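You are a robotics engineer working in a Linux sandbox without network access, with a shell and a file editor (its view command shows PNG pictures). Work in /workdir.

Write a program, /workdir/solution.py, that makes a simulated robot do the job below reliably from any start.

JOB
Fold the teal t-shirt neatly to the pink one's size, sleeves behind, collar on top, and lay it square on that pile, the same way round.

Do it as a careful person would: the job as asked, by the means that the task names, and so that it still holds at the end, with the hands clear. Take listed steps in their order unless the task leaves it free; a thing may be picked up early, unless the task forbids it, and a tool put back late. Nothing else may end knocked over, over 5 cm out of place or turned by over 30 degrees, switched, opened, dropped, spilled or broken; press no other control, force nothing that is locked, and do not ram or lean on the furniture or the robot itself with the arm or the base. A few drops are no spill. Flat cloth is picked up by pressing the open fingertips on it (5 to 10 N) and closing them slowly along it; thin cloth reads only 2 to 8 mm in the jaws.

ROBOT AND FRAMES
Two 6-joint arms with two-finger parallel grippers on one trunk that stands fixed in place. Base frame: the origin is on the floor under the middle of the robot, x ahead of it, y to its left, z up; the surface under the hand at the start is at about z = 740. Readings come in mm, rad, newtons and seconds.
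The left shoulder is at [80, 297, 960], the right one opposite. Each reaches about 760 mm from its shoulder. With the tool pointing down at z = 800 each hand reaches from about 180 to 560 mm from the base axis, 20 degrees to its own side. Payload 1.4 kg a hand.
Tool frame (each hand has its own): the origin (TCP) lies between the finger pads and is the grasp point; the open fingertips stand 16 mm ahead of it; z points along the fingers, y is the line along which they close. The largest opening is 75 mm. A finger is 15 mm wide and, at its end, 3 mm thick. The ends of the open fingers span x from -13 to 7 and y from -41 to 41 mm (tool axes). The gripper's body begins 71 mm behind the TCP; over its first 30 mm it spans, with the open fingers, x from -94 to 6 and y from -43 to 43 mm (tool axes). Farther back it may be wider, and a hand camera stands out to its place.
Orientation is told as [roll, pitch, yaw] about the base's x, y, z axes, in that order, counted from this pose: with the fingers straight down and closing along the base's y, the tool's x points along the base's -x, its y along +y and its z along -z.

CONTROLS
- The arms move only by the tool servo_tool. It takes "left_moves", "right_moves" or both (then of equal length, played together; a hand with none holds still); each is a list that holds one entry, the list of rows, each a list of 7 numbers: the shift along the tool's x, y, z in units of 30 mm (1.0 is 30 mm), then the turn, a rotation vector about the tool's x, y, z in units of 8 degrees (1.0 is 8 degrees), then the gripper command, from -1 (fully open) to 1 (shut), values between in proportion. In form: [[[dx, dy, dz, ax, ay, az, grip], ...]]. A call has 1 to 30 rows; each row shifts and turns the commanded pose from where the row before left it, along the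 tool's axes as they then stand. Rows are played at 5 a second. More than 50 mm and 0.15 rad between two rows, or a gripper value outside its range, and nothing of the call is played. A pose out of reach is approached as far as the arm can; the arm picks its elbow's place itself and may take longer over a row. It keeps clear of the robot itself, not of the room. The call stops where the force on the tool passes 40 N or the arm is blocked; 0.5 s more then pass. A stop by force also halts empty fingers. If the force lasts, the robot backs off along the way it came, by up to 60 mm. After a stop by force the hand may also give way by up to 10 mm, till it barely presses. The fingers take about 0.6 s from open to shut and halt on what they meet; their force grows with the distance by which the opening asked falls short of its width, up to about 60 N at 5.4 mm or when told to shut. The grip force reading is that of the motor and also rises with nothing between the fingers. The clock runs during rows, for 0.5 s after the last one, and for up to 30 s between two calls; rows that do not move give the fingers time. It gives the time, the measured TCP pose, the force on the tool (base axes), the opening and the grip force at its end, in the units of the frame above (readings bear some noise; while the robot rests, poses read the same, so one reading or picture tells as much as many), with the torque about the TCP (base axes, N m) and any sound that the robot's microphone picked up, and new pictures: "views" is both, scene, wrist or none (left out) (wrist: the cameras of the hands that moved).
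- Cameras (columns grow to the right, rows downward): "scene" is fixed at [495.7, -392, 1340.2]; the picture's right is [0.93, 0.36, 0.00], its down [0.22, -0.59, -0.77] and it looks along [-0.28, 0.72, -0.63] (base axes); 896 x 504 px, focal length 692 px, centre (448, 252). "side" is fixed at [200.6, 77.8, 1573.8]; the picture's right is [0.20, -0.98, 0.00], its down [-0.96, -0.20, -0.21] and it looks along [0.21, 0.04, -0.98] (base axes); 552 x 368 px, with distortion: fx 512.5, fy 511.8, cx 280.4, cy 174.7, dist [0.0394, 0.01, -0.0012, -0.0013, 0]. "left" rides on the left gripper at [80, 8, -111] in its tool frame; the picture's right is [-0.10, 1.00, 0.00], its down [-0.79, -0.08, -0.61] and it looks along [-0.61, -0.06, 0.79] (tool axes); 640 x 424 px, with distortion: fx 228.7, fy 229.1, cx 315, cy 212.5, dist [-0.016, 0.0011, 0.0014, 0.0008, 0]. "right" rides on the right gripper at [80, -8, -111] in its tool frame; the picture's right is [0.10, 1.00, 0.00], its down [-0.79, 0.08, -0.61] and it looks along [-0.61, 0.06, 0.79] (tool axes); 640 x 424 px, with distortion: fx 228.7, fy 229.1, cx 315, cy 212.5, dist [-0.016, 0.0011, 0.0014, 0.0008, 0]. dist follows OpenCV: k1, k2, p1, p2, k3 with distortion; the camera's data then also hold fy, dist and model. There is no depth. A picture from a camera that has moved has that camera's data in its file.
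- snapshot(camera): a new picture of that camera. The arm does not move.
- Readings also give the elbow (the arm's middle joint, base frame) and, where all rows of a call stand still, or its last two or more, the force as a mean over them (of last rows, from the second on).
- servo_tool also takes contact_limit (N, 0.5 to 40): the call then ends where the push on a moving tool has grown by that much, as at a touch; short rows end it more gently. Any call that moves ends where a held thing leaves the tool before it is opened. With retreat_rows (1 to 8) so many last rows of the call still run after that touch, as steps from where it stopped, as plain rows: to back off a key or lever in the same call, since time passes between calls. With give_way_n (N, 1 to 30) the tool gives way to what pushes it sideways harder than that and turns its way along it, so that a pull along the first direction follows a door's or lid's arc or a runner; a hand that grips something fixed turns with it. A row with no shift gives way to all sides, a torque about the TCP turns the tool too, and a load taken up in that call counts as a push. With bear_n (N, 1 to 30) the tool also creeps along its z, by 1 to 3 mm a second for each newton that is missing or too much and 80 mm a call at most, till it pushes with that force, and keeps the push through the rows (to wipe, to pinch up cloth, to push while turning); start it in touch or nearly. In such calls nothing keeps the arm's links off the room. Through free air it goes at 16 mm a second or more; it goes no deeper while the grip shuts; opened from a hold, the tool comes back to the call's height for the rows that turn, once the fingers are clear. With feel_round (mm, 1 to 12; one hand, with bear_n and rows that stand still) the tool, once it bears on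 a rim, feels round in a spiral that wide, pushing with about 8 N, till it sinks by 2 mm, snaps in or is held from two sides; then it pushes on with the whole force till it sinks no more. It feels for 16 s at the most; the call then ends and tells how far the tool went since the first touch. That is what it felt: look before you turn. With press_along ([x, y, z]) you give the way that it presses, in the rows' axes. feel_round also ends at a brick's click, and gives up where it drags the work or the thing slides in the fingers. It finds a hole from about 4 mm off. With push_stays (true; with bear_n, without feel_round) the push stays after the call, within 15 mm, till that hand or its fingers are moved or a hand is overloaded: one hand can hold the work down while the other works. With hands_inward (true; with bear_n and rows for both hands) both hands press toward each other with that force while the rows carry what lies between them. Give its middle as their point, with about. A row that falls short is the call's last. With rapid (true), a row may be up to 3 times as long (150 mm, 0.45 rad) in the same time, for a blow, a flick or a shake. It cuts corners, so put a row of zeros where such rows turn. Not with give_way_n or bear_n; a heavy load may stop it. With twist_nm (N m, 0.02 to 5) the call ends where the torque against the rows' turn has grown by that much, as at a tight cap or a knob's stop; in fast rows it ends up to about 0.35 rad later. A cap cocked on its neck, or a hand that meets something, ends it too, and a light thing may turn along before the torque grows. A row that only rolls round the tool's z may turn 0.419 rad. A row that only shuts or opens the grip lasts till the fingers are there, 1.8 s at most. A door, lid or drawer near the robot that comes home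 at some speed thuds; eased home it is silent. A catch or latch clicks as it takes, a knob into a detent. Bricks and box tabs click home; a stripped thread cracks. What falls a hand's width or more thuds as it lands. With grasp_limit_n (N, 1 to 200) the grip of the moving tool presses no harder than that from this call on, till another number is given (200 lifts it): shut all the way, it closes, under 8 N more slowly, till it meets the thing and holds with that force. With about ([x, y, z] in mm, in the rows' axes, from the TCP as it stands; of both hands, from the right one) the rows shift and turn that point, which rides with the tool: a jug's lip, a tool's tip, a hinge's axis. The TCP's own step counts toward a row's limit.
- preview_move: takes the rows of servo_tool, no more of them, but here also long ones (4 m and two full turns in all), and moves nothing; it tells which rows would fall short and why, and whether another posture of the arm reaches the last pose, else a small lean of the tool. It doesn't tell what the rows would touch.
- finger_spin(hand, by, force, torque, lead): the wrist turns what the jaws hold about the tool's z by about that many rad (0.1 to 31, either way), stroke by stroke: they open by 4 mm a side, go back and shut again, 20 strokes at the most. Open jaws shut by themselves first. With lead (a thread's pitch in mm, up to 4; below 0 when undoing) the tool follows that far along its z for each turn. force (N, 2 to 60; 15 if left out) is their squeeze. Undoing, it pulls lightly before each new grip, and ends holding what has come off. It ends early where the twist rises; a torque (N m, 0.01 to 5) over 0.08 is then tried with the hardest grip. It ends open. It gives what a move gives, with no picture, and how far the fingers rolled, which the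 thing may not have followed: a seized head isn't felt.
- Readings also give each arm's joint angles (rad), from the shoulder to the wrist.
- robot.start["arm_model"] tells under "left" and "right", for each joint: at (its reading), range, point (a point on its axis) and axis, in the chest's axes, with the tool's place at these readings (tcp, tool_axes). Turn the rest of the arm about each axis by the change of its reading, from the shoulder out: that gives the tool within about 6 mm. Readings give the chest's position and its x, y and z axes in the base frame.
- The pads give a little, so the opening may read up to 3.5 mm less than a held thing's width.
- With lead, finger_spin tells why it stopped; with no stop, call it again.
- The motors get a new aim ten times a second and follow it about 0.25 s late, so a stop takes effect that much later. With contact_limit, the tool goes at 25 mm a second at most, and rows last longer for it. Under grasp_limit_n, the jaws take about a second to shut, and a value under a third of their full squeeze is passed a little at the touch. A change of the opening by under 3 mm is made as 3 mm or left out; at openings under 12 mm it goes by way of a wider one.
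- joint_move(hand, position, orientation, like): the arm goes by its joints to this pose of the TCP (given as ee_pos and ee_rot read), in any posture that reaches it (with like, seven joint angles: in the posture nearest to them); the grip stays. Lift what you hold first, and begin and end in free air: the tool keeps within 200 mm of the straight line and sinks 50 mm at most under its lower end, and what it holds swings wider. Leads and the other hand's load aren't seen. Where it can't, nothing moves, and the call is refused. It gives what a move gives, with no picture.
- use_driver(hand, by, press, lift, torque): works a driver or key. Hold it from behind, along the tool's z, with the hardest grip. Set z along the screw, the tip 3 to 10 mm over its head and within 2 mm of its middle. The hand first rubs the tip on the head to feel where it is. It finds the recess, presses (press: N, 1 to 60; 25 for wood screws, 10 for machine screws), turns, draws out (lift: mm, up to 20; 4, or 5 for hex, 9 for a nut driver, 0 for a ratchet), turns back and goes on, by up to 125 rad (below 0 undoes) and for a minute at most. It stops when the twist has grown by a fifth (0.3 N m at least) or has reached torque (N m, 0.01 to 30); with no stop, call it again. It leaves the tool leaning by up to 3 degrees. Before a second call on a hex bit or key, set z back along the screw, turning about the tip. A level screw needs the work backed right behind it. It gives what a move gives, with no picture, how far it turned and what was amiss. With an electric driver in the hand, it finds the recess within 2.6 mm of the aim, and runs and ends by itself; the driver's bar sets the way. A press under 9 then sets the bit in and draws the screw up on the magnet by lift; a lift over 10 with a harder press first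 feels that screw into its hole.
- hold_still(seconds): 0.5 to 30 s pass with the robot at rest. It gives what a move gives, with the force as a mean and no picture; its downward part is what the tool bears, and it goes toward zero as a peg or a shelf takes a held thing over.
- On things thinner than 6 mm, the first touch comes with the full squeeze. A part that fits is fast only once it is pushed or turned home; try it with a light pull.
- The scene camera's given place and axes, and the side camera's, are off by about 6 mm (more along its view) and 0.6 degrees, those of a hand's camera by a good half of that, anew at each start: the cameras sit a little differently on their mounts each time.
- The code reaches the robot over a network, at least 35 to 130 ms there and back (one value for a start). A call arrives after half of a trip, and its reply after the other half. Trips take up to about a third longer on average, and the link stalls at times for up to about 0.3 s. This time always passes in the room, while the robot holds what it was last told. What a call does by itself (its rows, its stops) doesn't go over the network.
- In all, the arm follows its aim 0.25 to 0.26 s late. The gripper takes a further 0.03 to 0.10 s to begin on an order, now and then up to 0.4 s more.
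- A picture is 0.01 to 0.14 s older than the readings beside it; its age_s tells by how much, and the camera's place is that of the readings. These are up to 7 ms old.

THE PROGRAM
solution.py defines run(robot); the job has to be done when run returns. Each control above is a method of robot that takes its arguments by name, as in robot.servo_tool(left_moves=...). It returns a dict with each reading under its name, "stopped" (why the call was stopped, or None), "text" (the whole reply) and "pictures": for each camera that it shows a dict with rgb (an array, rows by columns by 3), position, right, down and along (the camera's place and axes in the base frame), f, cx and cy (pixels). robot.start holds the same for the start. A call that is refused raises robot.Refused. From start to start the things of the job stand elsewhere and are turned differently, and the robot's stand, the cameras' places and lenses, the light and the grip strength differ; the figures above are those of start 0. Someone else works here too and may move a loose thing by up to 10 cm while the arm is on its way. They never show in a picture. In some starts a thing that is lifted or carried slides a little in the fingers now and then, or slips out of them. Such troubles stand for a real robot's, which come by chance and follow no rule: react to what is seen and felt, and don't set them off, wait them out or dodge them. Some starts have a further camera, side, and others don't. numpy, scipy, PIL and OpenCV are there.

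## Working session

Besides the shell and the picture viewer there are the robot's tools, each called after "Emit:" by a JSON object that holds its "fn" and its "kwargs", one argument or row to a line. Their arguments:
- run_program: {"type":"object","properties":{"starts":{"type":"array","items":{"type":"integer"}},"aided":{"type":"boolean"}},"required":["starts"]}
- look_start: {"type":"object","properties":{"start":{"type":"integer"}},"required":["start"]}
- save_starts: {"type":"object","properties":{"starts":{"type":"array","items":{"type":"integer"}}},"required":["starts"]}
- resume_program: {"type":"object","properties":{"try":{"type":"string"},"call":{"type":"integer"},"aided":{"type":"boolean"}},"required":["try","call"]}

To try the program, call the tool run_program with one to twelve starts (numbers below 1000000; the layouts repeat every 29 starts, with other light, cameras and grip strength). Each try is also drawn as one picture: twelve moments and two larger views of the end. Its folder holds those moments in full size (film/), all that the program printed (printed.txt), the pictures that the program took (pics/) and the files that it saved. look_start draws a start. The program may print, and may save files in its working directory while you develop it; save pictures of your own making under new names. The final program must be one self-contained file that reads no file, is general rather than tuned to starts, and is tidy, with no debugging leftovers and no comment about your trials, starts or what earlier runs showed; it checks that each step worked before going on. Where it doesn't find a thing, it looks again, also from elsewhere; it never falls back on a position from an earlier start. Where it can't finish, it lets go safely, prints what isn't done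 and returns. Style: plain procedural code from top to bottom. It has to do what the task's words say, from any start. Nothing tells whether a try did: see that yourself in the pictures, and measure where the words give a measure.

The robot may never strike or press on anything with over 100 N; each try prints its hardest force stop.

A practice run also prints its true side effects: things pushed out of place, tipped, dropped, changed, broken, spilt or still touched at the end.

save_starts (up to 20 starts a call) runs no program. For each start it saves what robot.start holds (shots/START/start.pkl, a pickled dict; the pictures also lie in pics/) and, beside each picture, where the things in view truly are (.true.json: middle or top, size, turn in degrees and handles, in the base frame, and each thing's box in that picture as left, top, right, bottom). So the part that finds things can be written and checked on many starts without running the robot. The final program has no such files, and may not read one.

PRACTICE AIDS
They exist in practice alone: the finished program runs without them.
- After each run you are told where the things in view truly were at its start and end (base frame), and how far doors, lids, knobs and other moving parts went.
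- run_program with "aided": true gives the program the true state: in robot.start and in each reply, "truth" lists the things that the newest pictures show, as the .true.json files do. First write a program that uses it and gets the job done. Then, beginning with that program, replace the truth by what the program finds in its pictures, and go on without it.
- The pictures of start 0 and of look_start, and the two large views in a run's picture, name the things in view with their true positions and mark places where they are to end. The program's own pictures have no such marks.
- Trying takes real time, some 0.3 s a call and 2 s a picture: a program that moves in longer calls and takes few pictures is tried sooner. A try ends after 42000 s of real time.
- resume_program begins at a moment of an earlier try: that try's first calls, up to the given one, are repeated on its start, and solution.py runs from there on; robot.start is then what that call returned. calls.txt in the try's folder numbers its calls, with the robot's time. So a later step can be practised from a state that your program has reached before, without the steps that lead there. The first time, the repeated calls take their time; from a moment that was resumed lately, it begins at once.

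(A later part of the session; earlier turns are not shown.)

```bash
cd /workdir; ls; ls src dev; wc -l src/*.py; cat src/a_head.py src/b_kin.py
```

```text
dev
pics
runs
shots
solution.py
src
start0
summ.py
dev:
base.py
clear.py
coll.py
collfit.py
collfit2.py
dry.py
dry2.py
dry3.py
e1.py
e2.py
e3.py
e4.py
e5.py
kin.py
lib1.py
mk.sh
mont.py
pt.py
s1.py
src_010
t1.py
t10.py
t2.py
t3.py
t4.py
t5.py
t6.py
t7.py
t8.py
t9.py
topp.py
topv.py
var.py
vis.py
x_dev.py
x_lib.py

src:
a_head.py
b_kin.py
c_move.py
d_see.py
e_job.py
   47 src/a_head.py
  133 src/b_kin.py
   73 src/c_move.py
  188 src/d_see.py
  262 src/e_job.py
  703 total
"""Folds the teal t-shirt and lays it on the pile of folded shirts.

Both hands lift the shirt by its right fold line and lay it down to and fro, which tucks both sides and
sleeves behind. They then lift that strip by its middle and lay it, halved, on the pile. Every grasp and
the lay on the pile are aimed by the camera of the hand that does them.

Lengths are in mm and angles in degrees. A frame on the table is (x, y, heading); on a shirt, u runs from
the hem to the collar and v to the left. A hand's aim is (x, y, z, yaw, tilt) of its fingertips.
"""
import cv2
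import numpy as np
from scipy.optimize import least_squares
from scipy.spatial import cKDTree
from scipy.spatial.transform import Rotation as Rot, Slerp

LEFT, RIGHT = HANDS = ('left', 'right')
SIDE = {LEFT: 1.0, RIGHT: -1.0}
MOUNT = {hand: np.array([60, 300 * SIDE[hand], 960]) for hand in HANDS}
DOWN = np.diag([-1.0, 1.0, -1.0])       # tool axes with the fingers straight down
TIP = 16.0                              # fingertips ahead of the TCP
TABLE = 740.0
CLOTH = TABLE + 2                       # top of the flat shirt
STRIP = TABLE + 8                       # rim of the shirt with its sides folded
PILE_RIM = TABLE + 31                   # middle of the top shirt's rounded edge
PILE_TOP = TABLE + 41
CORNER = np.array([50.0, -700.0])       # where pictures from above begin
TEAL = np.array([-0.57, -0.02])         # the shirt's tints in white light

HALF_SHIRT = [(0, 182), (292, 183), (293, 189), (281, 218), (286, 226), (377, 281), (386, 277), (447, 177),
              (466, 133), (485, 80), (500, 57), (491, 42), (487, 28), (484, 0)]
SHIRT = np.array(HALF_SHIRT + [(u, -v) for u, v in HALF_SHIRT[-2::-1]], float)
COLLAR_TIP = np.array([500.0, -57])     # the right one

OVERVIEW = {LEFT: np.array([305.0, 150, 1000, -12, 0]), RIGHT: np.array([280.0, -100, 1000, 8, -5])}
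PINCH = 42                              # opening from which the cloth is pinched up
SHOULDER = 442                          # u of the pinch on the shoulder
NARROWER = 10
TAUT = 6
TURN = 8
UPPER = 252
GRIP = 60
STRETCH = 3
TWIST = {LEFT: -10, RIGHT: 32}
LAY_TILT = {LEFT: 33, RIGHT: -10}
HOVER = 145
END = -105
REACH = 776


# ---------------------------------------------------------------- arm geometry

def heading(degrees):
    return np.array([np.cos(np.radians(degrees)), np.sin(np.radians(degrees))])


def tool_axes(yaw, tilt):
    """Tool turned by yaw about the vertical, its fingers pointing ahead by tilt, both tips level."""
    return Rot.from_euler('ZY', [yaw, -tilt], degrees=True).as_matrix() @ DOWN


def outward(hand, point):
    """The level direction from the hand's shoulder to the point."""
    way = np.r_[point[:2] - MOUNT[hand][:2], 0]
    return way / np.linalg.norm(way)


def arm_axes(hand, tip, axes):
    """As columns: the directions along and across the arm; and the axes of the wrist's three joints."""
    out = outward(hand, tip - (166 + TIP) * axes[:, 2] - 44 * axes[:, 0])
    across = np.array([-out[1], out[0], 0])
    front = np.cross(axes[:, 2], across)
    return np.c_[out, across], np.c_[across, front / np.linalg.norm(front), axes[:, 2]]


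def misreading(rig, hand, tip, axes):
    """The shift and the turn that take a pose as it is read to the true one."""
    level, wrist = arm_axes(hand, tip, axes)
    errors = rig['errors'][hand]
    return level @ errors['shift'], Rot.from_rotvec(wrist @ errors['turn'], degrees=True).as_matrix()


def room(hand, tip, axes):
    """How far (about in rad) each of these tool axes, with the fingertips at tip, is from the arm's limits."""
    x, z = axes[:, :, 0], axes[:, :, 2]
    wrist = tip - (166 + TIP) * z - 44 * x - MOUNT[hand]
    turn = np.arctan2(wrist[:, 1], wrist[:, 0])
    out = np.c_[np.cos(turn), np.sin(turn), 0 * turn]
    sideways = np.arcsin(np.clip(np.cross(out, z)[:, 2], -1, 1))
    pitch = np.arctan2((z * out).sum(1), z[:, 2]) % (2 * np.pi)
    ahead = (wrist * out).sum(1) - 20 - 74 * np.sin(pitch)
    up = wrist[:, 2] - 74 * np.cos(pitch)
    stretch = (ahead ** 2 + up ** 2 - 264 ** 2 - 252.3 ** 2) / (2 * 264 * 252.3)
    bend = np.arccos(np.clip(stretch, -1, 1))
    shoulder = np.arctan2(ahead, up) - np.arctan2(252.3 * np.sin(bend), 264 + 252.3 * np.cos(bend))
    nod = pitch - shoulder - bend - 0.24
    front = np.cos(pitch)[:, None] * out - np.sin(pitch)[:, None] * [0, 0, 1]
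    roll = np.arctan2((np.cross(front, x) * z).sum(1), (front * x).sum(1))
    joints = [3 * (0.97 - stretch), 2.76 - bend, 1.5 - abs(nod), 1.45 - abs(sideways), 2.0 - abs(roll)]
    bulk = np.array([[80, 0, -127], [-75, 20, -101], [-75, -20, -101], [-10, 25, -101], [-10, -25, -101]])
    points = tip + np.einsum('nij,kj->nki', axes, bulk)
    stand = np.maximum(points[..., 0] - 182, points[..., 2] - 865) - [8, 31, 31, 23, 23]
    return np.min(joints + [stand.min(1) / 100], axis=0)


def posture(hand, tip, wanted, before):
    """Tool axes within reach that are nearest to those wanted: leaned along the arm and turned as little as may be."""
    if room(hand, tip, wanted[None])[0] > 0.03:
        return wanted
    lean, sway, turn = (a.ravel() for a in np.meshgrid(np.arange(-20, 96, 3.0), np.arange(-24, 25, 6.0), np.arange(-48, 49, 8.0)))
    x, y, _ = outward(hand, tip)
    axes = (Rot.from_rotvec(np.outer(lean, [y, -x, 0]) + np.outer(sway, [x, y, 0]), degrees=True)
            * Rot.from_rotvec(np.outer(turn, [0, 0, 1]), degrees=True)).as_matrix() @ wanted
    jump = np.degrees(np.arccos(np.clip((np.einsum('nij,ij->n', axes, before) - 1) / 2, -1, 1)))
    cost = lean ** 2 + 2 * sway ** 2 + 2 * turn ** 2 + jump ** 2 + 1e6 * np.maximum(0.03 - room(hand, tip, axes), 0)
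    return axes[cost.argmin()]


def as_read(rig, hand, aim):
    """The fingertips' place and the tool's axes as they will be read when the hand is truly at aim."""
    tip, axes = np.array(aim[:3], float), tool_axes(*aim[3:])
    shift, turn = misreading(rig, hand, tip, axes)
    return tip - shift, turn.T @ axes


def least_tilt(rig, hand, spot, yaw):
    """The smallest tilt with which the hand reaches this spot of the table at ease."""
    for tilt in range(46):
        tip, axes = as_read(rig, hand, (*spot, TABLE, yaw, tilt))
        if room(hand, tip, axes[None])[0] > 0.06:
            break
    return tilt


def read_pose(rig, hand):
    """Where the fingertips are read to be, and the tool's axes."""
    axes = Rot.from_euler('xyz', rig['now'][hand + '_ee_rot']).as_matrix() @ DOWN
    return np.array(rig['now'][hand + '_ee_pos']) + TIP * axes[:, 2], axes


def fingertips(rig, hand):
    tip, axes = read_pose(rig, hand)
    return tip + misreading(rig, hand, tip, axes)[0]


def grip_value(opening):
    return float(np.clip(1 - opening / 37.5, -1, 1))


def plan(rig, keys, speed):
    """Poses, row by row, through keys, each of which maps the hands that move to their aims; and each key's row."""
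    hands = list(keys[0])
    tips = {h: [read_pose(rig, h)[0]] for h in hands}
    axes = {h: [read_pose(rig, h)[1]] for h in hands}
    last = {h: np.r_[fingertips(rig, h), rig['aim'][h][3:]] for h in hands}
    marks = []
    for key in keys:
        change = {h: np.array(key[h], float) - last[h] for h in hands}
        steps = int(max(np.abs(change[h] * [1, 1, 1, 2, 2]).max() for h in hands) / 35) + 1
        for h in hands:
            for share in np.arange(1, steps + 1) / steps:
                tip, wanted = as_read(rig, h, last[h] + share * change[h])
                tips[h].append(tip)
                axes[h].append(posture(h, tip, wanted, axes[h][-1]))
            last[h] = np.array(key[h], float)
        marks.append(len(tips[hands[0]]) - 1)
    turns = {h: Rot.from_matrix(axes[h]) for h in hands}
    effort = np.max([np.linalg.norm(np.diff(tips[h], axis=0), axis=1) / (speed / 5) for h in hands]
                    + [(turns[h][:-1].inv() * turns[h][1:]).magnitude() / 0.13 for h in hands], axis=0)
    clock = np.r_[0, np.cumsum(effort + 1e-6)]
    pace = np.r_[0, 0.5, np.ones(int(clock[-1])), 0.5]
    times = np.minimum(np.cumsum(pace) / pace.sum(), 1) * clock[-1]
    path = {h: (np.array([np.interp(times, clock, c) for c in np.transpose(tips[h])]).T,
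                Slerp(clock, turns[h])(times).as_matrix()) for h in hands}
    return path, np.searchsorted(times, clock[marks] - 1e-6)


def rows_along(tips, axes, opening):
    shifts = np.einsum('nij,ni->nj', axes[:-1], np.diff(tips - TIP * axes[:, :, 2], axis=0)) / 30
    turns = Rot.from_matrix(axes[:-1].transpose(0, 2, 1) @ axes[1:]).as_rotvec(degrees=True) / 8
    return np.c_[shifts, turns, np.full(len(shifts), grip_value(opening))].tolist()
```

```bash
cd /workdir; cat src/c_move.py src/d_see.py
```

```text
# ---------------------------------------------------------------- moving

class Trouble(Exception):
    """A step of the job did not work."""


def play(rig, rows, **options):
    rig['now'] = rig['robot'].servo_tool(**{hand + '_moves': [rows[hand]] for hand in rows}, **options)


def holds(rig, hand):
    return rig['opening'][hand] == 0 and 1.2 < rig['now'][hand + '_grip_width'] < 12


def glide(rig, keys, speed=220, watch=True):
    """Moves the hands through keys, and makes sure that those which hold the shirt keep it."""
    holding = [hand for hand in HANDS if holds(rig, hand) and (watch or hand not in keys[0])]
    for _ in range(3):
        path, marks = plan(rig, keys, speed)
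        for first in range(0, marks[-1], 30):
            part = slice(first, first + 31)
            play(rig, {h: rows_along(tips[part], axes[part], rig['opening'][h]) for h, (tips, axes) in path.items()})
            lost = [hand for hand in holding if not holds(rig, hand)]
            if rig['now']['stopped'] or lost:
                break
        row = first + np.argmin(sum(np.linalg.norm(path[h][0][part] - read_pose(rig, h)[0], axis=1) for h in path))
        reached = min(np.searchsorted(marks, row), len(keys) - 1)
        rig['aim'].update({h: np.array(keys[reached if rig['now']['stopped'] or lost else -1][h], float) for h in path})
        if lost:
            raise Trouble('the shirt slipped out of the %s hand' % lost[0])
        if not rig['now']['stopped']:
            return
        if 'left the tool' not in rig['now']['stopped']:
            break
        keys = keys[reached:]
    raise Trouble('an arm was stopped: ' + rig['now']['stopped'])


def shift(rig, hands, steps, watch=True):
    """Moves the hands by steps, each counted from where they are now."""
    tips = {h: fingertips(rig, h) for h in hands}
    glide(rig, [{h: (*(tips[h] + step), *rig['aim'][h][3:]) for h in hands} for step in steps], 125, watch)


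def skid(rig, hand):
    """The way, in the tool's axes, by which the soft arm lets the fingertips skid under the pinching force."""
    tip, axes = read_pose(rig, hand)
    out = outward(hand, tip)
    return (5 + 36 * (axes[:, 2] @ out)) * out @ axes


def bear(rig, hands, openings, against_skid=0.0):
    """Presses the fingertips straight down while the fingers go through the openings."""
    downs = {h: -read_pose(rig, h)[1][2] for h in hands}
    together = np.ptp(list(downs.values()), axis=0).max() < 0.25
    for group in [hands] if together else [[h] for h in hands]:
        steps = {h: -against_skid * skid(rig, h) / 30 / len(openings) for h in group}
        rows = {h: [[*(steps[h] + [0.01 * (-1) ** i, 0, 0]).tolist(), 0, 0, 0, grip_value(opening)]
                    for i, opening in enumerate(openings)] for h in group}
        play(rig, rows, bear_n=6, press_along=np.mean([downs[h] for h in group], axis=0).tolist())


def set_fingers(rig, hands, opening):
    rig['opening'].update({h: opening for h in hands})
    play(rig, {h: [[0, 0, 0, 0, 0, 0, grip_value(opening)]] * 2 for h in hands})


def let_go(rig, hands, away=(0, 0)):
    """Opens the fingers just enough and draws them off the cloth, a little toward away and then up."""
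    set_fingers(rig, hands, 22)
    shift(rig, hands, [(*away, 12), (*away, 70)])


# ---------------------------------------------------------------- seeing

def place(frame, points):
    """Points given in a frame on the table, in the base frame."""
    cos, sin = heading(frame[2])
    return np.asarray(points, float)[..., :2] @ [[cos, sin], [-sin, cos]] + frame[:2]


def within(frame, points):
    """Points given in the base frame, in a frame on the table."""
    cos, sin = heading(frame[2])
    return (np.asarray(points, float)[..., :2] - frame[:2]) @ [[cos, -sin], [sin, cos]]


def along_outline(corners, z):
    """Points 1 mm apart round a polygon, at the height z."""
    ring = np.vstack([corners, corners[:1]])
    way = np.r_[0, np.cumsum(np.linalg.norm(np.diff(ring, axis=0), axis=1))]
    at = np.arange(0, way[-1])
    return np.c_[np.interp(at, way, ring[:, 0]), np.interp(at, way, ring[:, 1]), np.full(len(at), z)]


OUTLINE = along_outline(SHIRT, CLOTH)


def tints(rgb):
    """Red and blue against green, as logarithms, so that shade does not change them."""
    shade = np.log(cv2.GaussianBlur(rgb.astype(np.float32), (0, 0), 1.0) + 6)
    return shade[..., [0, 2]] - shade[..., [1]]


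def colour_cast(picture):
    """How far a camera's colours are off, as the teal shirt shows it."""
    tint = tints(picture['rgb']).reshape(-1, 2)
    teal = tint[tint[:, 0] < -0.38]
    return np.median(teal, axis=0) - TEAL if len(teal) > 2000 else np.zeros(2)


def to_pixels(view, points):
    seen = (points - view['position']) @ view['axes'].T
    return seen[:, :2] / np.maximum(seen[:, 2:], 1.0) * np.diag(view['lens'])[:2] + view['lens'][:2, 2]


def to_level(view, pixels, z):
    rays = np.c_[pixels, np.ones(len(pixels))] @ np.linalg.inv(view['lens']).T @ view['axes']
    return view['position'] + rays * (z - view['position'][2]) / np.minimum(rays[:, 2:], -1e-3)


def read_picture(picture, cast):
    """A picture without its lens distortion, sorted into colours."""
    lens = np.array([[picture['f'], 0, picture['cx']], [0, picture.get('fy', picture['f']), picture['cy']], [0, 0, 1]])
    rgb = cv2.undistort(picture['rgb'], lens, np.array(picture.get('dist', np.zeros(5)), float))
    red, blue = np.moveaxis(tints(rgb) - cast, -1, 0)
    sure = (red < -0.38) & (abs(blue) < 0.15)
    teal = (red < -0.2) & grown(sure, 3)
    position = np.array(picture['position'], float)
    return dict(lens=lens, position=position, pivot=position, free=np.ones_like(teal), teal=teal,
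                axes=np.array([picture['right'], picture['down'], picture['along']], float),
                wood=(red > 0.04) & (red < 0.42) & (blue < -0.16),
                pink=(red + blue > 0.12) & (blue > -0.1) & (red < 0.6) & (rgb[..., 0] > 70))


def gripper_mask(view, tip, axes, opening):
    """The part of a hand camera's picture that its gripper may hide."""
    ends = [(x, y * (opening / 2 + 7), 4) for x in (-17, 11) for y in (-1, 1)]
    body = [(x, y * 54, z) for x in (-96, 10) for y in (-1, 1) for z in (-75, -117)]
    hull = cv2.convexHull(to_pixels(view, tip + np.array(ends + body) @ axes.T).astype(np.int32))
    return cv2.fillConvexPoly(np.zeros(view['teal'].shape, np.uint8), hull, 1) > 0


def grown(mask, pixels):
    return cv2.dilate(mask.astype(np.uint8), np.ones((2 * pixels + 1, 2 * pixels + 1))) > 0


def displaced(view, turn, shift):
    """The view with its camera turned about the pivot and shifted."""
    pivot = view['pivot'] + shift
    return dict(view, axes=view['axes'] @ turn.T, pivot=pivot, position=pivot + turn @ (view['position'] - view['pivot']))


def leaned(view, lean):
    """The view with its camera turned about the x and y axes by lean[:2], and raised by lean[2]."""
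    return displaced(view, Rot.from_rotvec([*lean[:2], 0], degrees=True).as_matrix(), [0, 0, lean[2]])


def rim_of(inside, outside):
    """Pixels on the rim of the patches of inside where outside borders them, and the rim's normals there."""
    soft = cv2.GaussianBlur(inside.astype(np.float32), (0, 0), 1.5)
    rims = cv2.findContours((soft > 0.5).astype(np.uint8), cv2.RETR_LIST, cv2.CHAIN_APPROX_NONE)[0]
    pixels = np.vstack([np.zeros((0, 2), int)] + [rim[:, 0] for rim in rims if len(rim) > 30])
    pixels = pixels[np.pad(grown(outside, 4)[3:-3, 3:-3], 3)[pixels[:, 1], pixels[:, 0]]]
    slope = np.dstack(np.gradient(soft)[::-1])[pixels[:, 1], pixels[:, 0]]
    normals = -slope / (np.linalg.norm(slope, axis=1, keepdims=True) + 1e-6)
    return pixels + 0.5 * normals, normals


def from_above(view, picture, z, step):
    """The picture as seen from above on the level z: cell (i, j) lies at step * (i, j) + CORNER."""
    cells = np.moveaxis(np.mgrid[:int(900 / step), :int(1300 / step)], 0, -1)
    points = np.c_[(step * cells + CORNER).reshape(-1, 2), np.full(cells.size // 2, z)]
    pixels = to_pixels(view, points).reshape(cells.shape).astype(np.float32)
    return cv2.remap(picture.astype(np.float32), pixels, None, cv2.INTER_LINEAR)


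def largest_patch(view, mask, z):
    """Points 2 mm apart that fill the hull of the mask's largest patch on the level z."""
    top = (from_above(view, mask, z, 2) > 0.5).astype(np.uint8)
    rims = cv2.findContours(cv2.morphologyEx(top, cv2.MORPH_OPEN, np.ones((3, 3))), cv2.RETR_EXTERNAL, cv2.CHAIN_APPROX_SIMPLE)[0]
    patch = np.zeros_like(top)
    if rims:
        cv2.fillPoly(patch, [cv2.convexHull(max(rims, key=cv2.contourArea))], 1)
    return 2.0 * np.argwhere(patch) + CORNER


def measure(patch, near):
    """The frame in the middle of a four-sided patch, headed about along near; its length, and its widths along it."""
    edge = cv2.minAreaRect(patch.astype(np.float32))[2]
    frame = np.r_[patch.mean(0), near + (edge - near + 45) % 90 - 45]
    for _ in range(3):
        u, v = within(frame, patch).T
        bands = np.linspace(u.min() + 45, u.max() - 45, 9)
        sides = np.array([(v[abs(u - band) < 3].min(), v[abs(u - band) < 3].max()) for band in bands])
        slope, offset = np.polyfit(bands, sides.mean(1), 1)
        frame = np.r_[place(frame, [(u.min() + u.max()) / 2, offset]), frame[2] + np.degrees(slope)]
    return frame, np.ptp(u), np.ptp(sides, axis=1)


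def flat_rim(view):
    return rim_of(view['teal'], view['wood'])


def pile_rim(view):
    return rim_of(view['pink'], ~grown(view['teal'] | ~view['free'], 9))


def model_of(view, rim, frame, z):
    """A rim as points in the frame, to find the same thing again from elsewhere."""
    points = within(frame, to_level(view, rim[0], z))
    return np.c_[points, np.full(len(points), z)]


def match(view, rim, model, frame, doubt=1.0):
    """Lays the model's points on the rim. The camera may lean a little, the more the greater the doubt about it.

    Returns the model's frame, the lean, and the share of the model in view that has met the rim.
    """
    pixels, normals = rim
    if len(pixels) < 60:
        return np.array(frame), np.zeros(3), 0.0

    def drawn(guess, points):
        return to_pixels(leaned(view, guess[3:]), np.c_[place(guess, points), points[:, 2]])

    def misses(guess, points, weight):
        return np.r_[weight * ((drawn(guess, points) - pixels) * normals).sum(1), (guess - start) / leeway]

    guess = start = np.r_[frame, 0, 0, 0].astype(float)
    leeway = np.r_[10, 10, 3, doubt * np.array([0.05, 0.05, 0.3])]
    for reach in (25, 25, 18, 12, 8, 8, 5, 3, 2, 2):
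        gaps, nearest = cKDTree(drawn(guess, model)).query(pixels)
        guess = least_squares(misses, guess, args=(model[nearest], 1 / (1 + (gaps / reach) ** 2)), max_nfev=4).x
    spots = drawn(guess, model)
    inside = spots[(spots > 0).all(1) & (spots < np.array(view['free'].shape[::-1]) - 1).all(1)]
    inside = inside[view['free'][inside[:, 1].astype(int), inside[:, 0].astype(int)]]
    return guess[:3], guess[3:], (cKDTree(pixels).query(inside)[0] < 3).sum() / max(len(inside), 150)


def search_shirt(view, model, headings, doubt=1.0):
    """The best match of the flat shirt's outline, or of a model that is the upper part of it, anywhere in view."""
    top = from_above(view, view['teal'] * 1.0 - view['wood'], CLOTH, 5)
    cells = 5.0 * np.moveaxis(np.mgrid[-70:71, -70:71], 0, -1)
    rim, fits = flat_rim(view), []
    for angle in headings:
        frame = np.r_[-300 * heading(angle), angle]
        shape = cv2.fillPoly(np.zeros(cells.shape[:2], np.uint8), [(place(frame, SHIRT)[:, ::-1] / 5 + 70).round().astype(np.int32)], 1)
        stencil = (2.0 * shape - grown(shape, 8)) * (within(frame, cells)[..., 0] > model[:, 0].min() - 40)
        score = cv2.filter2D(top, -1, stencil.astype(np.float32), borderType=cv2.BORDER_CONSTANT)
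        frame[:2] += 5.0 * np.array(np.unravel_index(score.argmax(), score.shape)) + CORNER
        fits.append(match(view, rim, model, frame, doubt))
    return max(fits, key=lambda fit: fit[2])


def stirred(before, after):
    """Whether the shirt has moved between two pictures of a fixed camera."""
    changed = before['teal'] & after['wood'] | before['wood'] & after['teal']
    return (~grown(~changed, 4)).sum() > 150
```

```bash
cd /workdir; cat src/e_job.py; cat dev/x_dev.py; cat dev/mk.sh dev/var.py
```

```text
# ---------------------------------------------------------------- looking for things

def look(rig, camera):
    """A new picture; that of a hand's camera with the known errors of the arm's readings taken out."""
    view = read_picture(rig['robot'].snapshot(camera=camera)['pictures'][camera], rig['cast'][camera])
    if camera not in HANDS:
        return view
    tip, axes = read_pose(rig, camera)
    view.update(pivot=tip, free=~gripper_mask(view, tip, axes, rig['now'][camera + '_grip_width']))
    shift, turn = misreading(rig, camera, tip, axes)
    return displaced(view, turn, shift + [0, 0, rig['errors'][camera]['height']])


def overview(rig, hands, step=(0, 0)):
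    rig['opening'].update({h: 22 for h in hands})
    glide(rig, [{h: OVERVIEW[h] + [*step, 0, 0, 0] for h in hands}])


def calibrate(rig):
    """Finds the flat shirt with all cameras. Its known shape tells by how much each arm's readings are off."""
    for step in ((0, 0), (70, 60), (20, -90)):
        overview(rig, HANDS, step)
        fits = {h: search_shirt(look(rig, h), OUTLINE, range(-40, 41, 10), 10) for h in HANDS}
        if min(met for _, _, met in fits.values()) > 0.75:
            break
    else:
        raise Trouble('I do not see the teal t-shirt lying flat')
    frames = [frame for frame, _, _ in fits.values()]
    guess = np.mean(frames, axis=0)
    fixed = []
    for camera in set(rig['cast']) - set(HANDS):
        view = look(rig, camera)
        frame, _, met = match(view, flat_rim(view), OUTLINE, guess, 2)
        if met > 0.35 and abs(frame[2] - guess[2]) < 10 and np.linalg.norm(frame[:2] - guess[:2]) < 50:
            fixed.append(frame)
    angle = np.mean(fixed or frames, axis=0)[2]
    middle = np.mean([place(frame, (200, 0)) for frame in frames + fixed], axis=0)
    shirt = np.r_[middle - 200 * heading(angle), angle]
    for hand, (frame, lean, _) in fits.items():
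        tip, axes = read_pose(rig, hand)
        level, wrist = arm_axes(hand, tip, axes)
        turn = Rot.from_rotvec([0, 0, angle - frame[2]], degrees=True) * Rot.from_rotvec([*lean[:2], 0], degrees=True)
        rig['errors'][hand] = dict(shift=(place(shirt, within(frame, tip)) - tip[:2]) @ level[:2], height=lean[2],
                                   turn=np.linalg.solve(wrist, turn.as_rotvec(degrees=True)))
    return shirt


def find_shirt(rig):
    """The frame of the shirt while it lies flat."""
    for step in ((0, 0), (70, 60), (20, -90)):
        overview(rig, HANDS, step)
        frame, _, met = max((search_shirt(look(rig, h), OUTLINE, range(-40, 41, 10)) for h in HANDS), key=lambda fit: fit[2])
        if met > 0.6:
            return frame
    raise Trouble('I do not see the teal t-shirt lying flat')


def find_shoulder(rig):
    """The frame of the right shoulder once the hem is lifted; a pleat at the collar lets it turn against the rest."""
    u, v, _ = OUTLINE.T
    for y in (100, 170, 40):
        glide(rig, [{LEFT: (480, y, TABLE + 220, 0, 12)}])
        view = look(rig, LEFT)
        top, lean, met = search_shirt(view, OUTLINE[(u > 380) & (v > COLLAR_TIP[1])], range(-21, 50, 7))
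        seam = OUTLINE[(u > 400) & (v < -75)]
        rim = cKDTree(to_level(leaned(view, lean), flat_rim(view)[0], CLOTH)[:, :2])
        frames = [np.r_[place(top, COLLAR_TIP) - place((0, 0, angle), COLLAR_TIP), angle] for angle in top[2] + np.arange(-40, 15)]
        gaps = [np.minimum(rim.query(place(frame, seam))[0], 20).mean() for frame in frames]
        if met > 0.7 and min(gaps) < 6:
            return frames[np.argmin(gaps)]
    raise Trouble('I do not see the shoulder of the teal t-shirt')


def find_strip(rig, angle):
    """The frame at the middle of the shirt once its sides are folded, and its widths."""
    for step in ((0, 0), (60, 0), (0, 70)):
        overview(rig, [LEFT], step)
        view = look(rig, LEFT)
        patch = largest_patch(view, view['teal'], STRIP)
        if len(patch) > 15000:
            frame, length, widths = measure(patch, angle)
            if 470 < length < 535:
                frame[:2] = place(frame, (length / 2 - UPPER, 0))
                return frame, widths
    raise Trouble('the sides did not fold into a straight strip')


def beside_pile(rig, middle):
    """The right hand's picture from where it has the whole pile in view."""
    glide(rig, [{RIGHT: (max(0.7 * middle[0] + 47, 250), middle[1] + 215, 1005, -4, -4)}])
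    return look(rig, RIGHT)


def spot_pile(rig):
    """Roughly the middle of the pink shirt."""
    for step in ((0, 0), (110, -110), (0, -280)):
        overview(rig, [RIGHT], step)
        view = look(rig, RIGHT)
        patch = largest_patch(view, view['pink'], PILE_RIM)
        if len(patch) > 4000:
            return patch.mean(0)
    raise Trouble('I do not see the pink t-shirt')


def find_pile(rig, middle):
    """The pink shirt's frame, size and outline; it is looked for first about the given middle."""
    for _ in range(4):
        view = beside_pile(rig, middle)
        patch = largest_patch(view, view['pink'], PILE_RIM)
        if len(patch) < 4000:
            middle = spot_pile(rig)
            continue
        frame, length, widths = measure(patch, 0)
        model = model_of(view, pile_rim(view), frame, PILE_RIM)
        model = model[(abs(model[:, :2]) < np.array([length, widths.max()]) / 2 + 12).all(1)]
        if len(np.unique(np.arctan2(model[:, 1], model[:, 0]) // 0.1)) > 53 and np.linalg.norm(frame[:2] - middle) < 20:
            return dict(frame=frame, length=length, width=widths.max(), model=model)
        middle = frame[:2]
    raise Trouble('I do not see the whole of the pink t-shirt')


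# ---------------------------------------------------------------- the job

def pinch(rig, grips):
    """Pinches the cloth up at grips, (x, y, yaw, tilt) for each hand; tells whether it was there and is held."""
    hands = list(grips)
    before = look(rig, 'scene')

    def over(height):
        return {h: (x, y, TABLE + height, yaw, tilt) for h, (x, y, yaw, tilt) in grips.items()}

    rig['opening'].update({h: PINCH for h in hands})
    glide(rig, [over(90), over(40)])
    if not stirred(before, look(rig, 'scene')):
        glide(rig, [over(17)], 100)
        bear(rig, hands, [PINCH] * 8, 0.4)
        bear(rig, hands, [*range(PINCH - 4, 7, -4), 0, 0, 0], 0.9)
        set_fingers(rig, hands, 0)
        shift(rig, hands, [(0, 0, 50)], watch=False)
        if all(holds(rig, h) for h in hands):
            return True
        glide(rig, [over(22)], 100, watch=False)
        set_fingers(rig, hands, 22)
    shift(rig, hands, [(0, 0, 90)])
    return False


def take_hem(rig, shirt, fold):
    """The right hand takes the hem on the right fold line and draws the shirt within the left hand's reach."""
    for _ in range(4):
        u = 35 + max(0, 222 - place(shirt, (35, -fold))[0])
        yaw = shirt[2] + 5
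        glide(rig, [{LEFT: (420, 260, 930, 0, 10), RIGHT: (*place(shirt, (u, -fold)), TABLE + 100, yaw, -12)}])
        view = look(rig, RIGHT)
        frame, _, met = match(view, flat_rim(view), OUTLINE, shirt)
        if met > 0.6 and pinch(rig, {RIGHT: (*place(frame, (u, -fold)), yaw, -12)}):
            glide(rig, [{RIGHT: (240, -100, TABLE + 170, 30, 0)}], 125)
            return u
        shirt = find_shirt(rig)
    raise Trouble('I could not pick up the hem')


def take_shoulder(rig, fold):
    """The left hand takes the right shoulder on the fold line."""
    for _ in range(4):
        frame = find_shoulder(rig)
        spot, yaw = place(frame, (SHOULDER, -fold - 3)), frame[2] - 5
        if pinch(rig, {LEFT: (*spot, yaw, least_tilt(rig, LEFT, spot, yaw))}):
            return
    raise Trouble('I could not pick up the shoulder')


def lay_strip(rig, strip, u_hem, fold):
    """Hangs the shirt from its right fold line and lays it down to and fro, so that both sides end up behind."""
    half = (SHOULDER - u_hem + TAUT) / 2

    def key(middle, angle, height):
        reach = half * heading(angle)
        return {LEFT: (*(middle + reach), TABLE + height, angle - 10, 27), RIGHT: (*(middle - reach), TABLE + height, angle, 0)}

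    def over(v):
        return place(strip, ((SHOULDER + u_hem) / 2 - 242, v))

    left, right = (fingertips(rig, h)[:2] for h in HANDS)
    middle, angle = (left + right) / 2, np.degrees(np.arctan2(*(left - right)[::-1]))
    glide(rig, [key(middle + [20, 15], angle + 5, 200), key((middle + over(-60)) / 2 + [10, 0], (angle + strip[2]) / 2, 310),
                key(over(-60), strip[2], 395)], 125)
    turn = 2 * fold + TURN
    way = [(-60, 388), (-52, 365), (30, 292), (338 - turn, turn), (315 - turn, turn - 22),
           (-18, fold - 12), (22 - fold, 30), (7 - fold, 13)]
    glide(rig, [key(over(v), strip[2], height) for v, height in way], 110)
    let_go(rig, HANDS, -22 * heading(strip[2] + 90))


def carrying(frame, z, tilts, spread=0):
    """The hands' aims for holding the shirt's middle across the frame."""
    return {h: (*place(frame, (0, SIDE[h] * (GRIP + spread))), z, frame[2] - 90 + TWIST[h], tilts[h]) for h in HANDS}


def take_middle(rig, angle):
    """Both hands pinch the strip across its middle, through the sides that lie folded behind."""
    for _ in range(4):
        glide(rig, [{LEFT: OVERVIEW[LEFT], RIGHT: (330, -200, 980, 0, 0)}])
        strip, _ = find_strip(rig, angle)
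        tilt = max(least_tilt(rig, RIGHT, place(strip, (0, -GRIP)), strip[2] - 90 + TWIST[RIGHT]), 18)
        tilts = {LEFT: min(tilt + 13, 40), RIGHT: tilt}
        glide(rig, [carrying(strip, TABLE + 130, tilts, 35)])
        if pinch(rig, {h: np.delete(aim, 2) for h, aim in carrying(strip, TABLE, tilts).items()}):
            return strip, tilts
    raise Trouble('I could not pick up the folded shirt')


def lay_on_pile(rig, strip, tilts, pile):
    """Lifts the strip so that it hangs in halves, and lays it on the pile from the far edge toward the robot."""
    high = PILE_TOP + 262

    def over(u):
        return np.r_[place(pile['frame'], (u, 0)), pile['frame'][2]]

    ahead = next(u for u in range(HOVER, -200, -3) if np.linalg.norm(place(over(u), (0, GRIP)) - MOUNT[LEFT][:2]) < REACH)

    def between(way, turned, z):
        frame = strip + np.array([way ** 1.5, way, turned]) * (over(ahead) - strip)
        return carrying(frame, z, {h: tilts[h] + turned * (LAY_TILT[h] - tilts[h]) for h in HANDS}, STRETCH)

    glide(rig, [between(0.05, 0.05, TABLE + 170), between(0.15, 0.3, high - 20), between(0.42, 0.75, high + 5)], 125)
    glide(rig, [between(0.7, 1, high + 5), between(1, 1, high)], 125)
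    way = [(min(ahead, HOVER - 7), 242), (HOVER - 85, 165), (HOVER - 155, 97), (END + 18, 40), (END, 20)]
    glide(rig, [carrying(over(u), PILE_TOP + height, LAY_TILT, STRETCH) for u, height in way], 110)
    let_go(rig, HANDS)


def check_result(rig, pile):
    glide(rig, [{LEFT: OVERVIEW[LEFT], RIGHT: (*rig['aim'][RIGHT][:2], 950, 0, 0)}])
    view = beside_pile(rig, pile['frame'][:2])
    patch = within(pile['frame'], largest_patch(view, view['teal'], PILE_TOP + 8))
    beyond = np.r_[patch.max(0), -patch.min(0)] - np.tile([pile['length'], pile['width']], 2) / 2
    print('beyond the far, left, near and right edge:', beyond.round())


def run(robot):
    rig = dict(robot=robot, now=robot.start, opening={h: 75 for h in HANDS}, aim={h: np.zeros(5) for h in HANDS},
               errors={h: dict(shift=np.zeros(2), turn=np.zeros(3), height=0.0) for h in HANDS},
               cast={camera: colour_cast(picture) for camera, picture in robot.start['pictures'].items()})
    try:
        shirt = calibrate(rig)
        pile = find_pile(rig, spot_pile(rig))
        fold = (pile['width'] - NARROWER) / 2
        beside = max(place(pile['frame'], (u, pile['width'] / 2))[1] for u in (0, 120)) + 295
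        strip = np.array([np.clip(shirt[0] + 140, 385, 430), np.clip(beside, 100, 140), 75])
        u_hem = take_hem(rig, shirt, fold)
        take_shoulder(rig, fold)
        lay_strip(rig, strip, u_hem, fold)
        overview(rig, HANDS)
        pile = find_pile(rig, pile['frame'][:2])
        strip, tilts = take_middle(rig, strip[2])
        lay_on_pile(rig, strip, tilts, pile)
        check_result(rig, pile)
    except Trouble as trouble:
        print('Not done:', trouble)


# ---- dev logging (not part of the final program)
import os, time, traceback, sys, pickle
np.set_printoptions(precision=1, suppress=True, linewidth=200)
LOG = open('log.txt', 'w'); T0 = time.time(); N = [0]; RIG = []
def log(*a): LOG.write(' '.join(str(x) for x in a) + '\n'); LOG.flush()
def start_number(): return int(os.environ.get('DRY') or os.getcwd().split('start')[-1])
def stage():
    names = [f.name for f in traceback.extract_stack()]; names = names[names.index("run") + 2:] if 'run' in names else names
    return '/'.join(n for n in dict.fromkeys(names) if n not in ('stage', 'play', 'glide', 'match', 'run', 'look', 'logged', '<dictcomp>', 'servo_tool'))[:30]
_play, _match, _look, _run, _measure, _stirred = play, match, look, run, measure, stirred
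def true_teal(r):
    for t in r.get('truth', []):
        if 'teal' in t['name']: log('   TRUE', np.array(t['own_corners']).astype(int).tolist(), t['neck'], t['top_z'], 'wall %.0f' % (time.time() - T0))
def play(rig, rows, **kw):
    RIG[:] = [rig]
    st = stage(); extra = (st in SHOW) and 'bear_n' not in kw
    _play(rig, rows, **kw, **({'views': 'both'} if extra else {})); r = rig['now']; N[0] += 1
    for h in rows:
        log('%3d %-26s t=%.1f %s' % (N[0], st, r['clock'], h[0]), fingertips(rig, h), np.degrees(r[h + '_ee_rot']).round(), 'F', np.array(r[h + '_ft_force']).round(), 'w', r[h + '_grip_width'], r[h + '_grasp_force'], r['stopped'] or '')
    for l in r['text'].split('\n'):
        if 'reach' in l or 'sound' in l or 'left the' in l: log('   !!', l[:200])
    if extra:
        true_teal(r)
        if 'side' in rig['cast'] and st.startswith('lay_on_pile'): rig['robot'].snapshot(camera='side'); N[0] += 1
SHOW = ('lay_strip', 'lay_on_pile', 'take_middle/pinch/set_fingers', 'take_shoulder/pinch/set_finger')
def look(rig, camera):
    N[0] += 1; v = _look(rig, camera)
    if not os.environ.get('DRY'): pickle.dump({k: v[k] for k in ('lens', 'position', 'pivot', 'axes')}, open('view_%03d_%s.pkl' % (N[0], camera), 'wb'))
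    return v
def match(view, rim, model, frame, *a):
    r = _match(view, rim, model, frame, *a)
    if 'search' in [f.name[:6] for f in traceback.extract_stack()]: return r
    log('    match', stage(), 'frame', r[0], 'moved', r[0] - frame, 'lean', r[1], 'met %.2f' % r[2], len(rim[0])); return r
def stirred(a, b):
    log('    stirred', [int((~grown(~(a['teal'] & b['wood'] | a['wood'] & b['teal']), k)).sum()) for k in (0, 2, 4)]); return _stirred(a, b)
_search = search_shirt
def search_shirt(*a):
    r = _search(*a); log('    search', stage(), r[0], 'lean', r[1], 'met %.2f' % r[2]); return r
def measure(patch, near):
    r = _measure(patch, near); log('    measure', stage(), r[0], 'len %.0f' % r[1], r[2].round()); return r
def logged(f):
    def logged(rig, *a):
        r = f(rig, *a); log('  =', f.__name__, {k: v for k, v in r.items() if k != 'model'} if isinstance(r, dict) else r, rig['errors'] if f.__name__ == 'calibrate' else '', a[0] if f.__name__ == 'pinch' and print is None else ''); return r
    return logged
calibrate, find_shoulder, find_pile, find_strip = (logged(f) for f in (calibrate, find_shoulder, find_pile, find_strip))
_pinch = pinch
def pinch(rig, grips):
    log('  grips', {h: np.array(g) for h, g in grips.items()}); return _pinch(rig, grips)
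def run(robot):
    v = VAR.get(start_number(), {}); globals().update(v); log('VAR', v)
    _run(robot)
    if not os.environ.get('DRY'):
        rig = RIG[0]
        if not any(holds(rig, h) for h in HANDS) and 'PILE' in globals(): final_views(rig)
        for cam in ('scene', 'side'):
            if cam in robot.start['pictures']: true_teal(robot.snapshot(camera=cam))
_check = check_result
def check_result(rig, pile):
    globals()['PILE'] = pile; return _check(rig, pile)
def final_views(rig):
    f = PILE['frame']
    glide(rig, [{RIGHT: (*place(f, (10, 12)), 1040, f[2] + 80, 0)}]); look(rig, RIGHT)
    glide(rig, [{RIGHT: (230, -540, 1000, 0, 0), LEFT: (*place(f, (0, 190)), 900, f[2] - 90, 15)}]); look(rig, LEFT)
    glide(rig, [{LEFT: (300, 300, 1000, 0, 0)}])
cd /workdir; cat src/a_head.py src/b_kin.py src/c_move.py src/d_see.py src/e_job.py dev/x_dev.py dev/var.py > solution.py
VAR = {}
```

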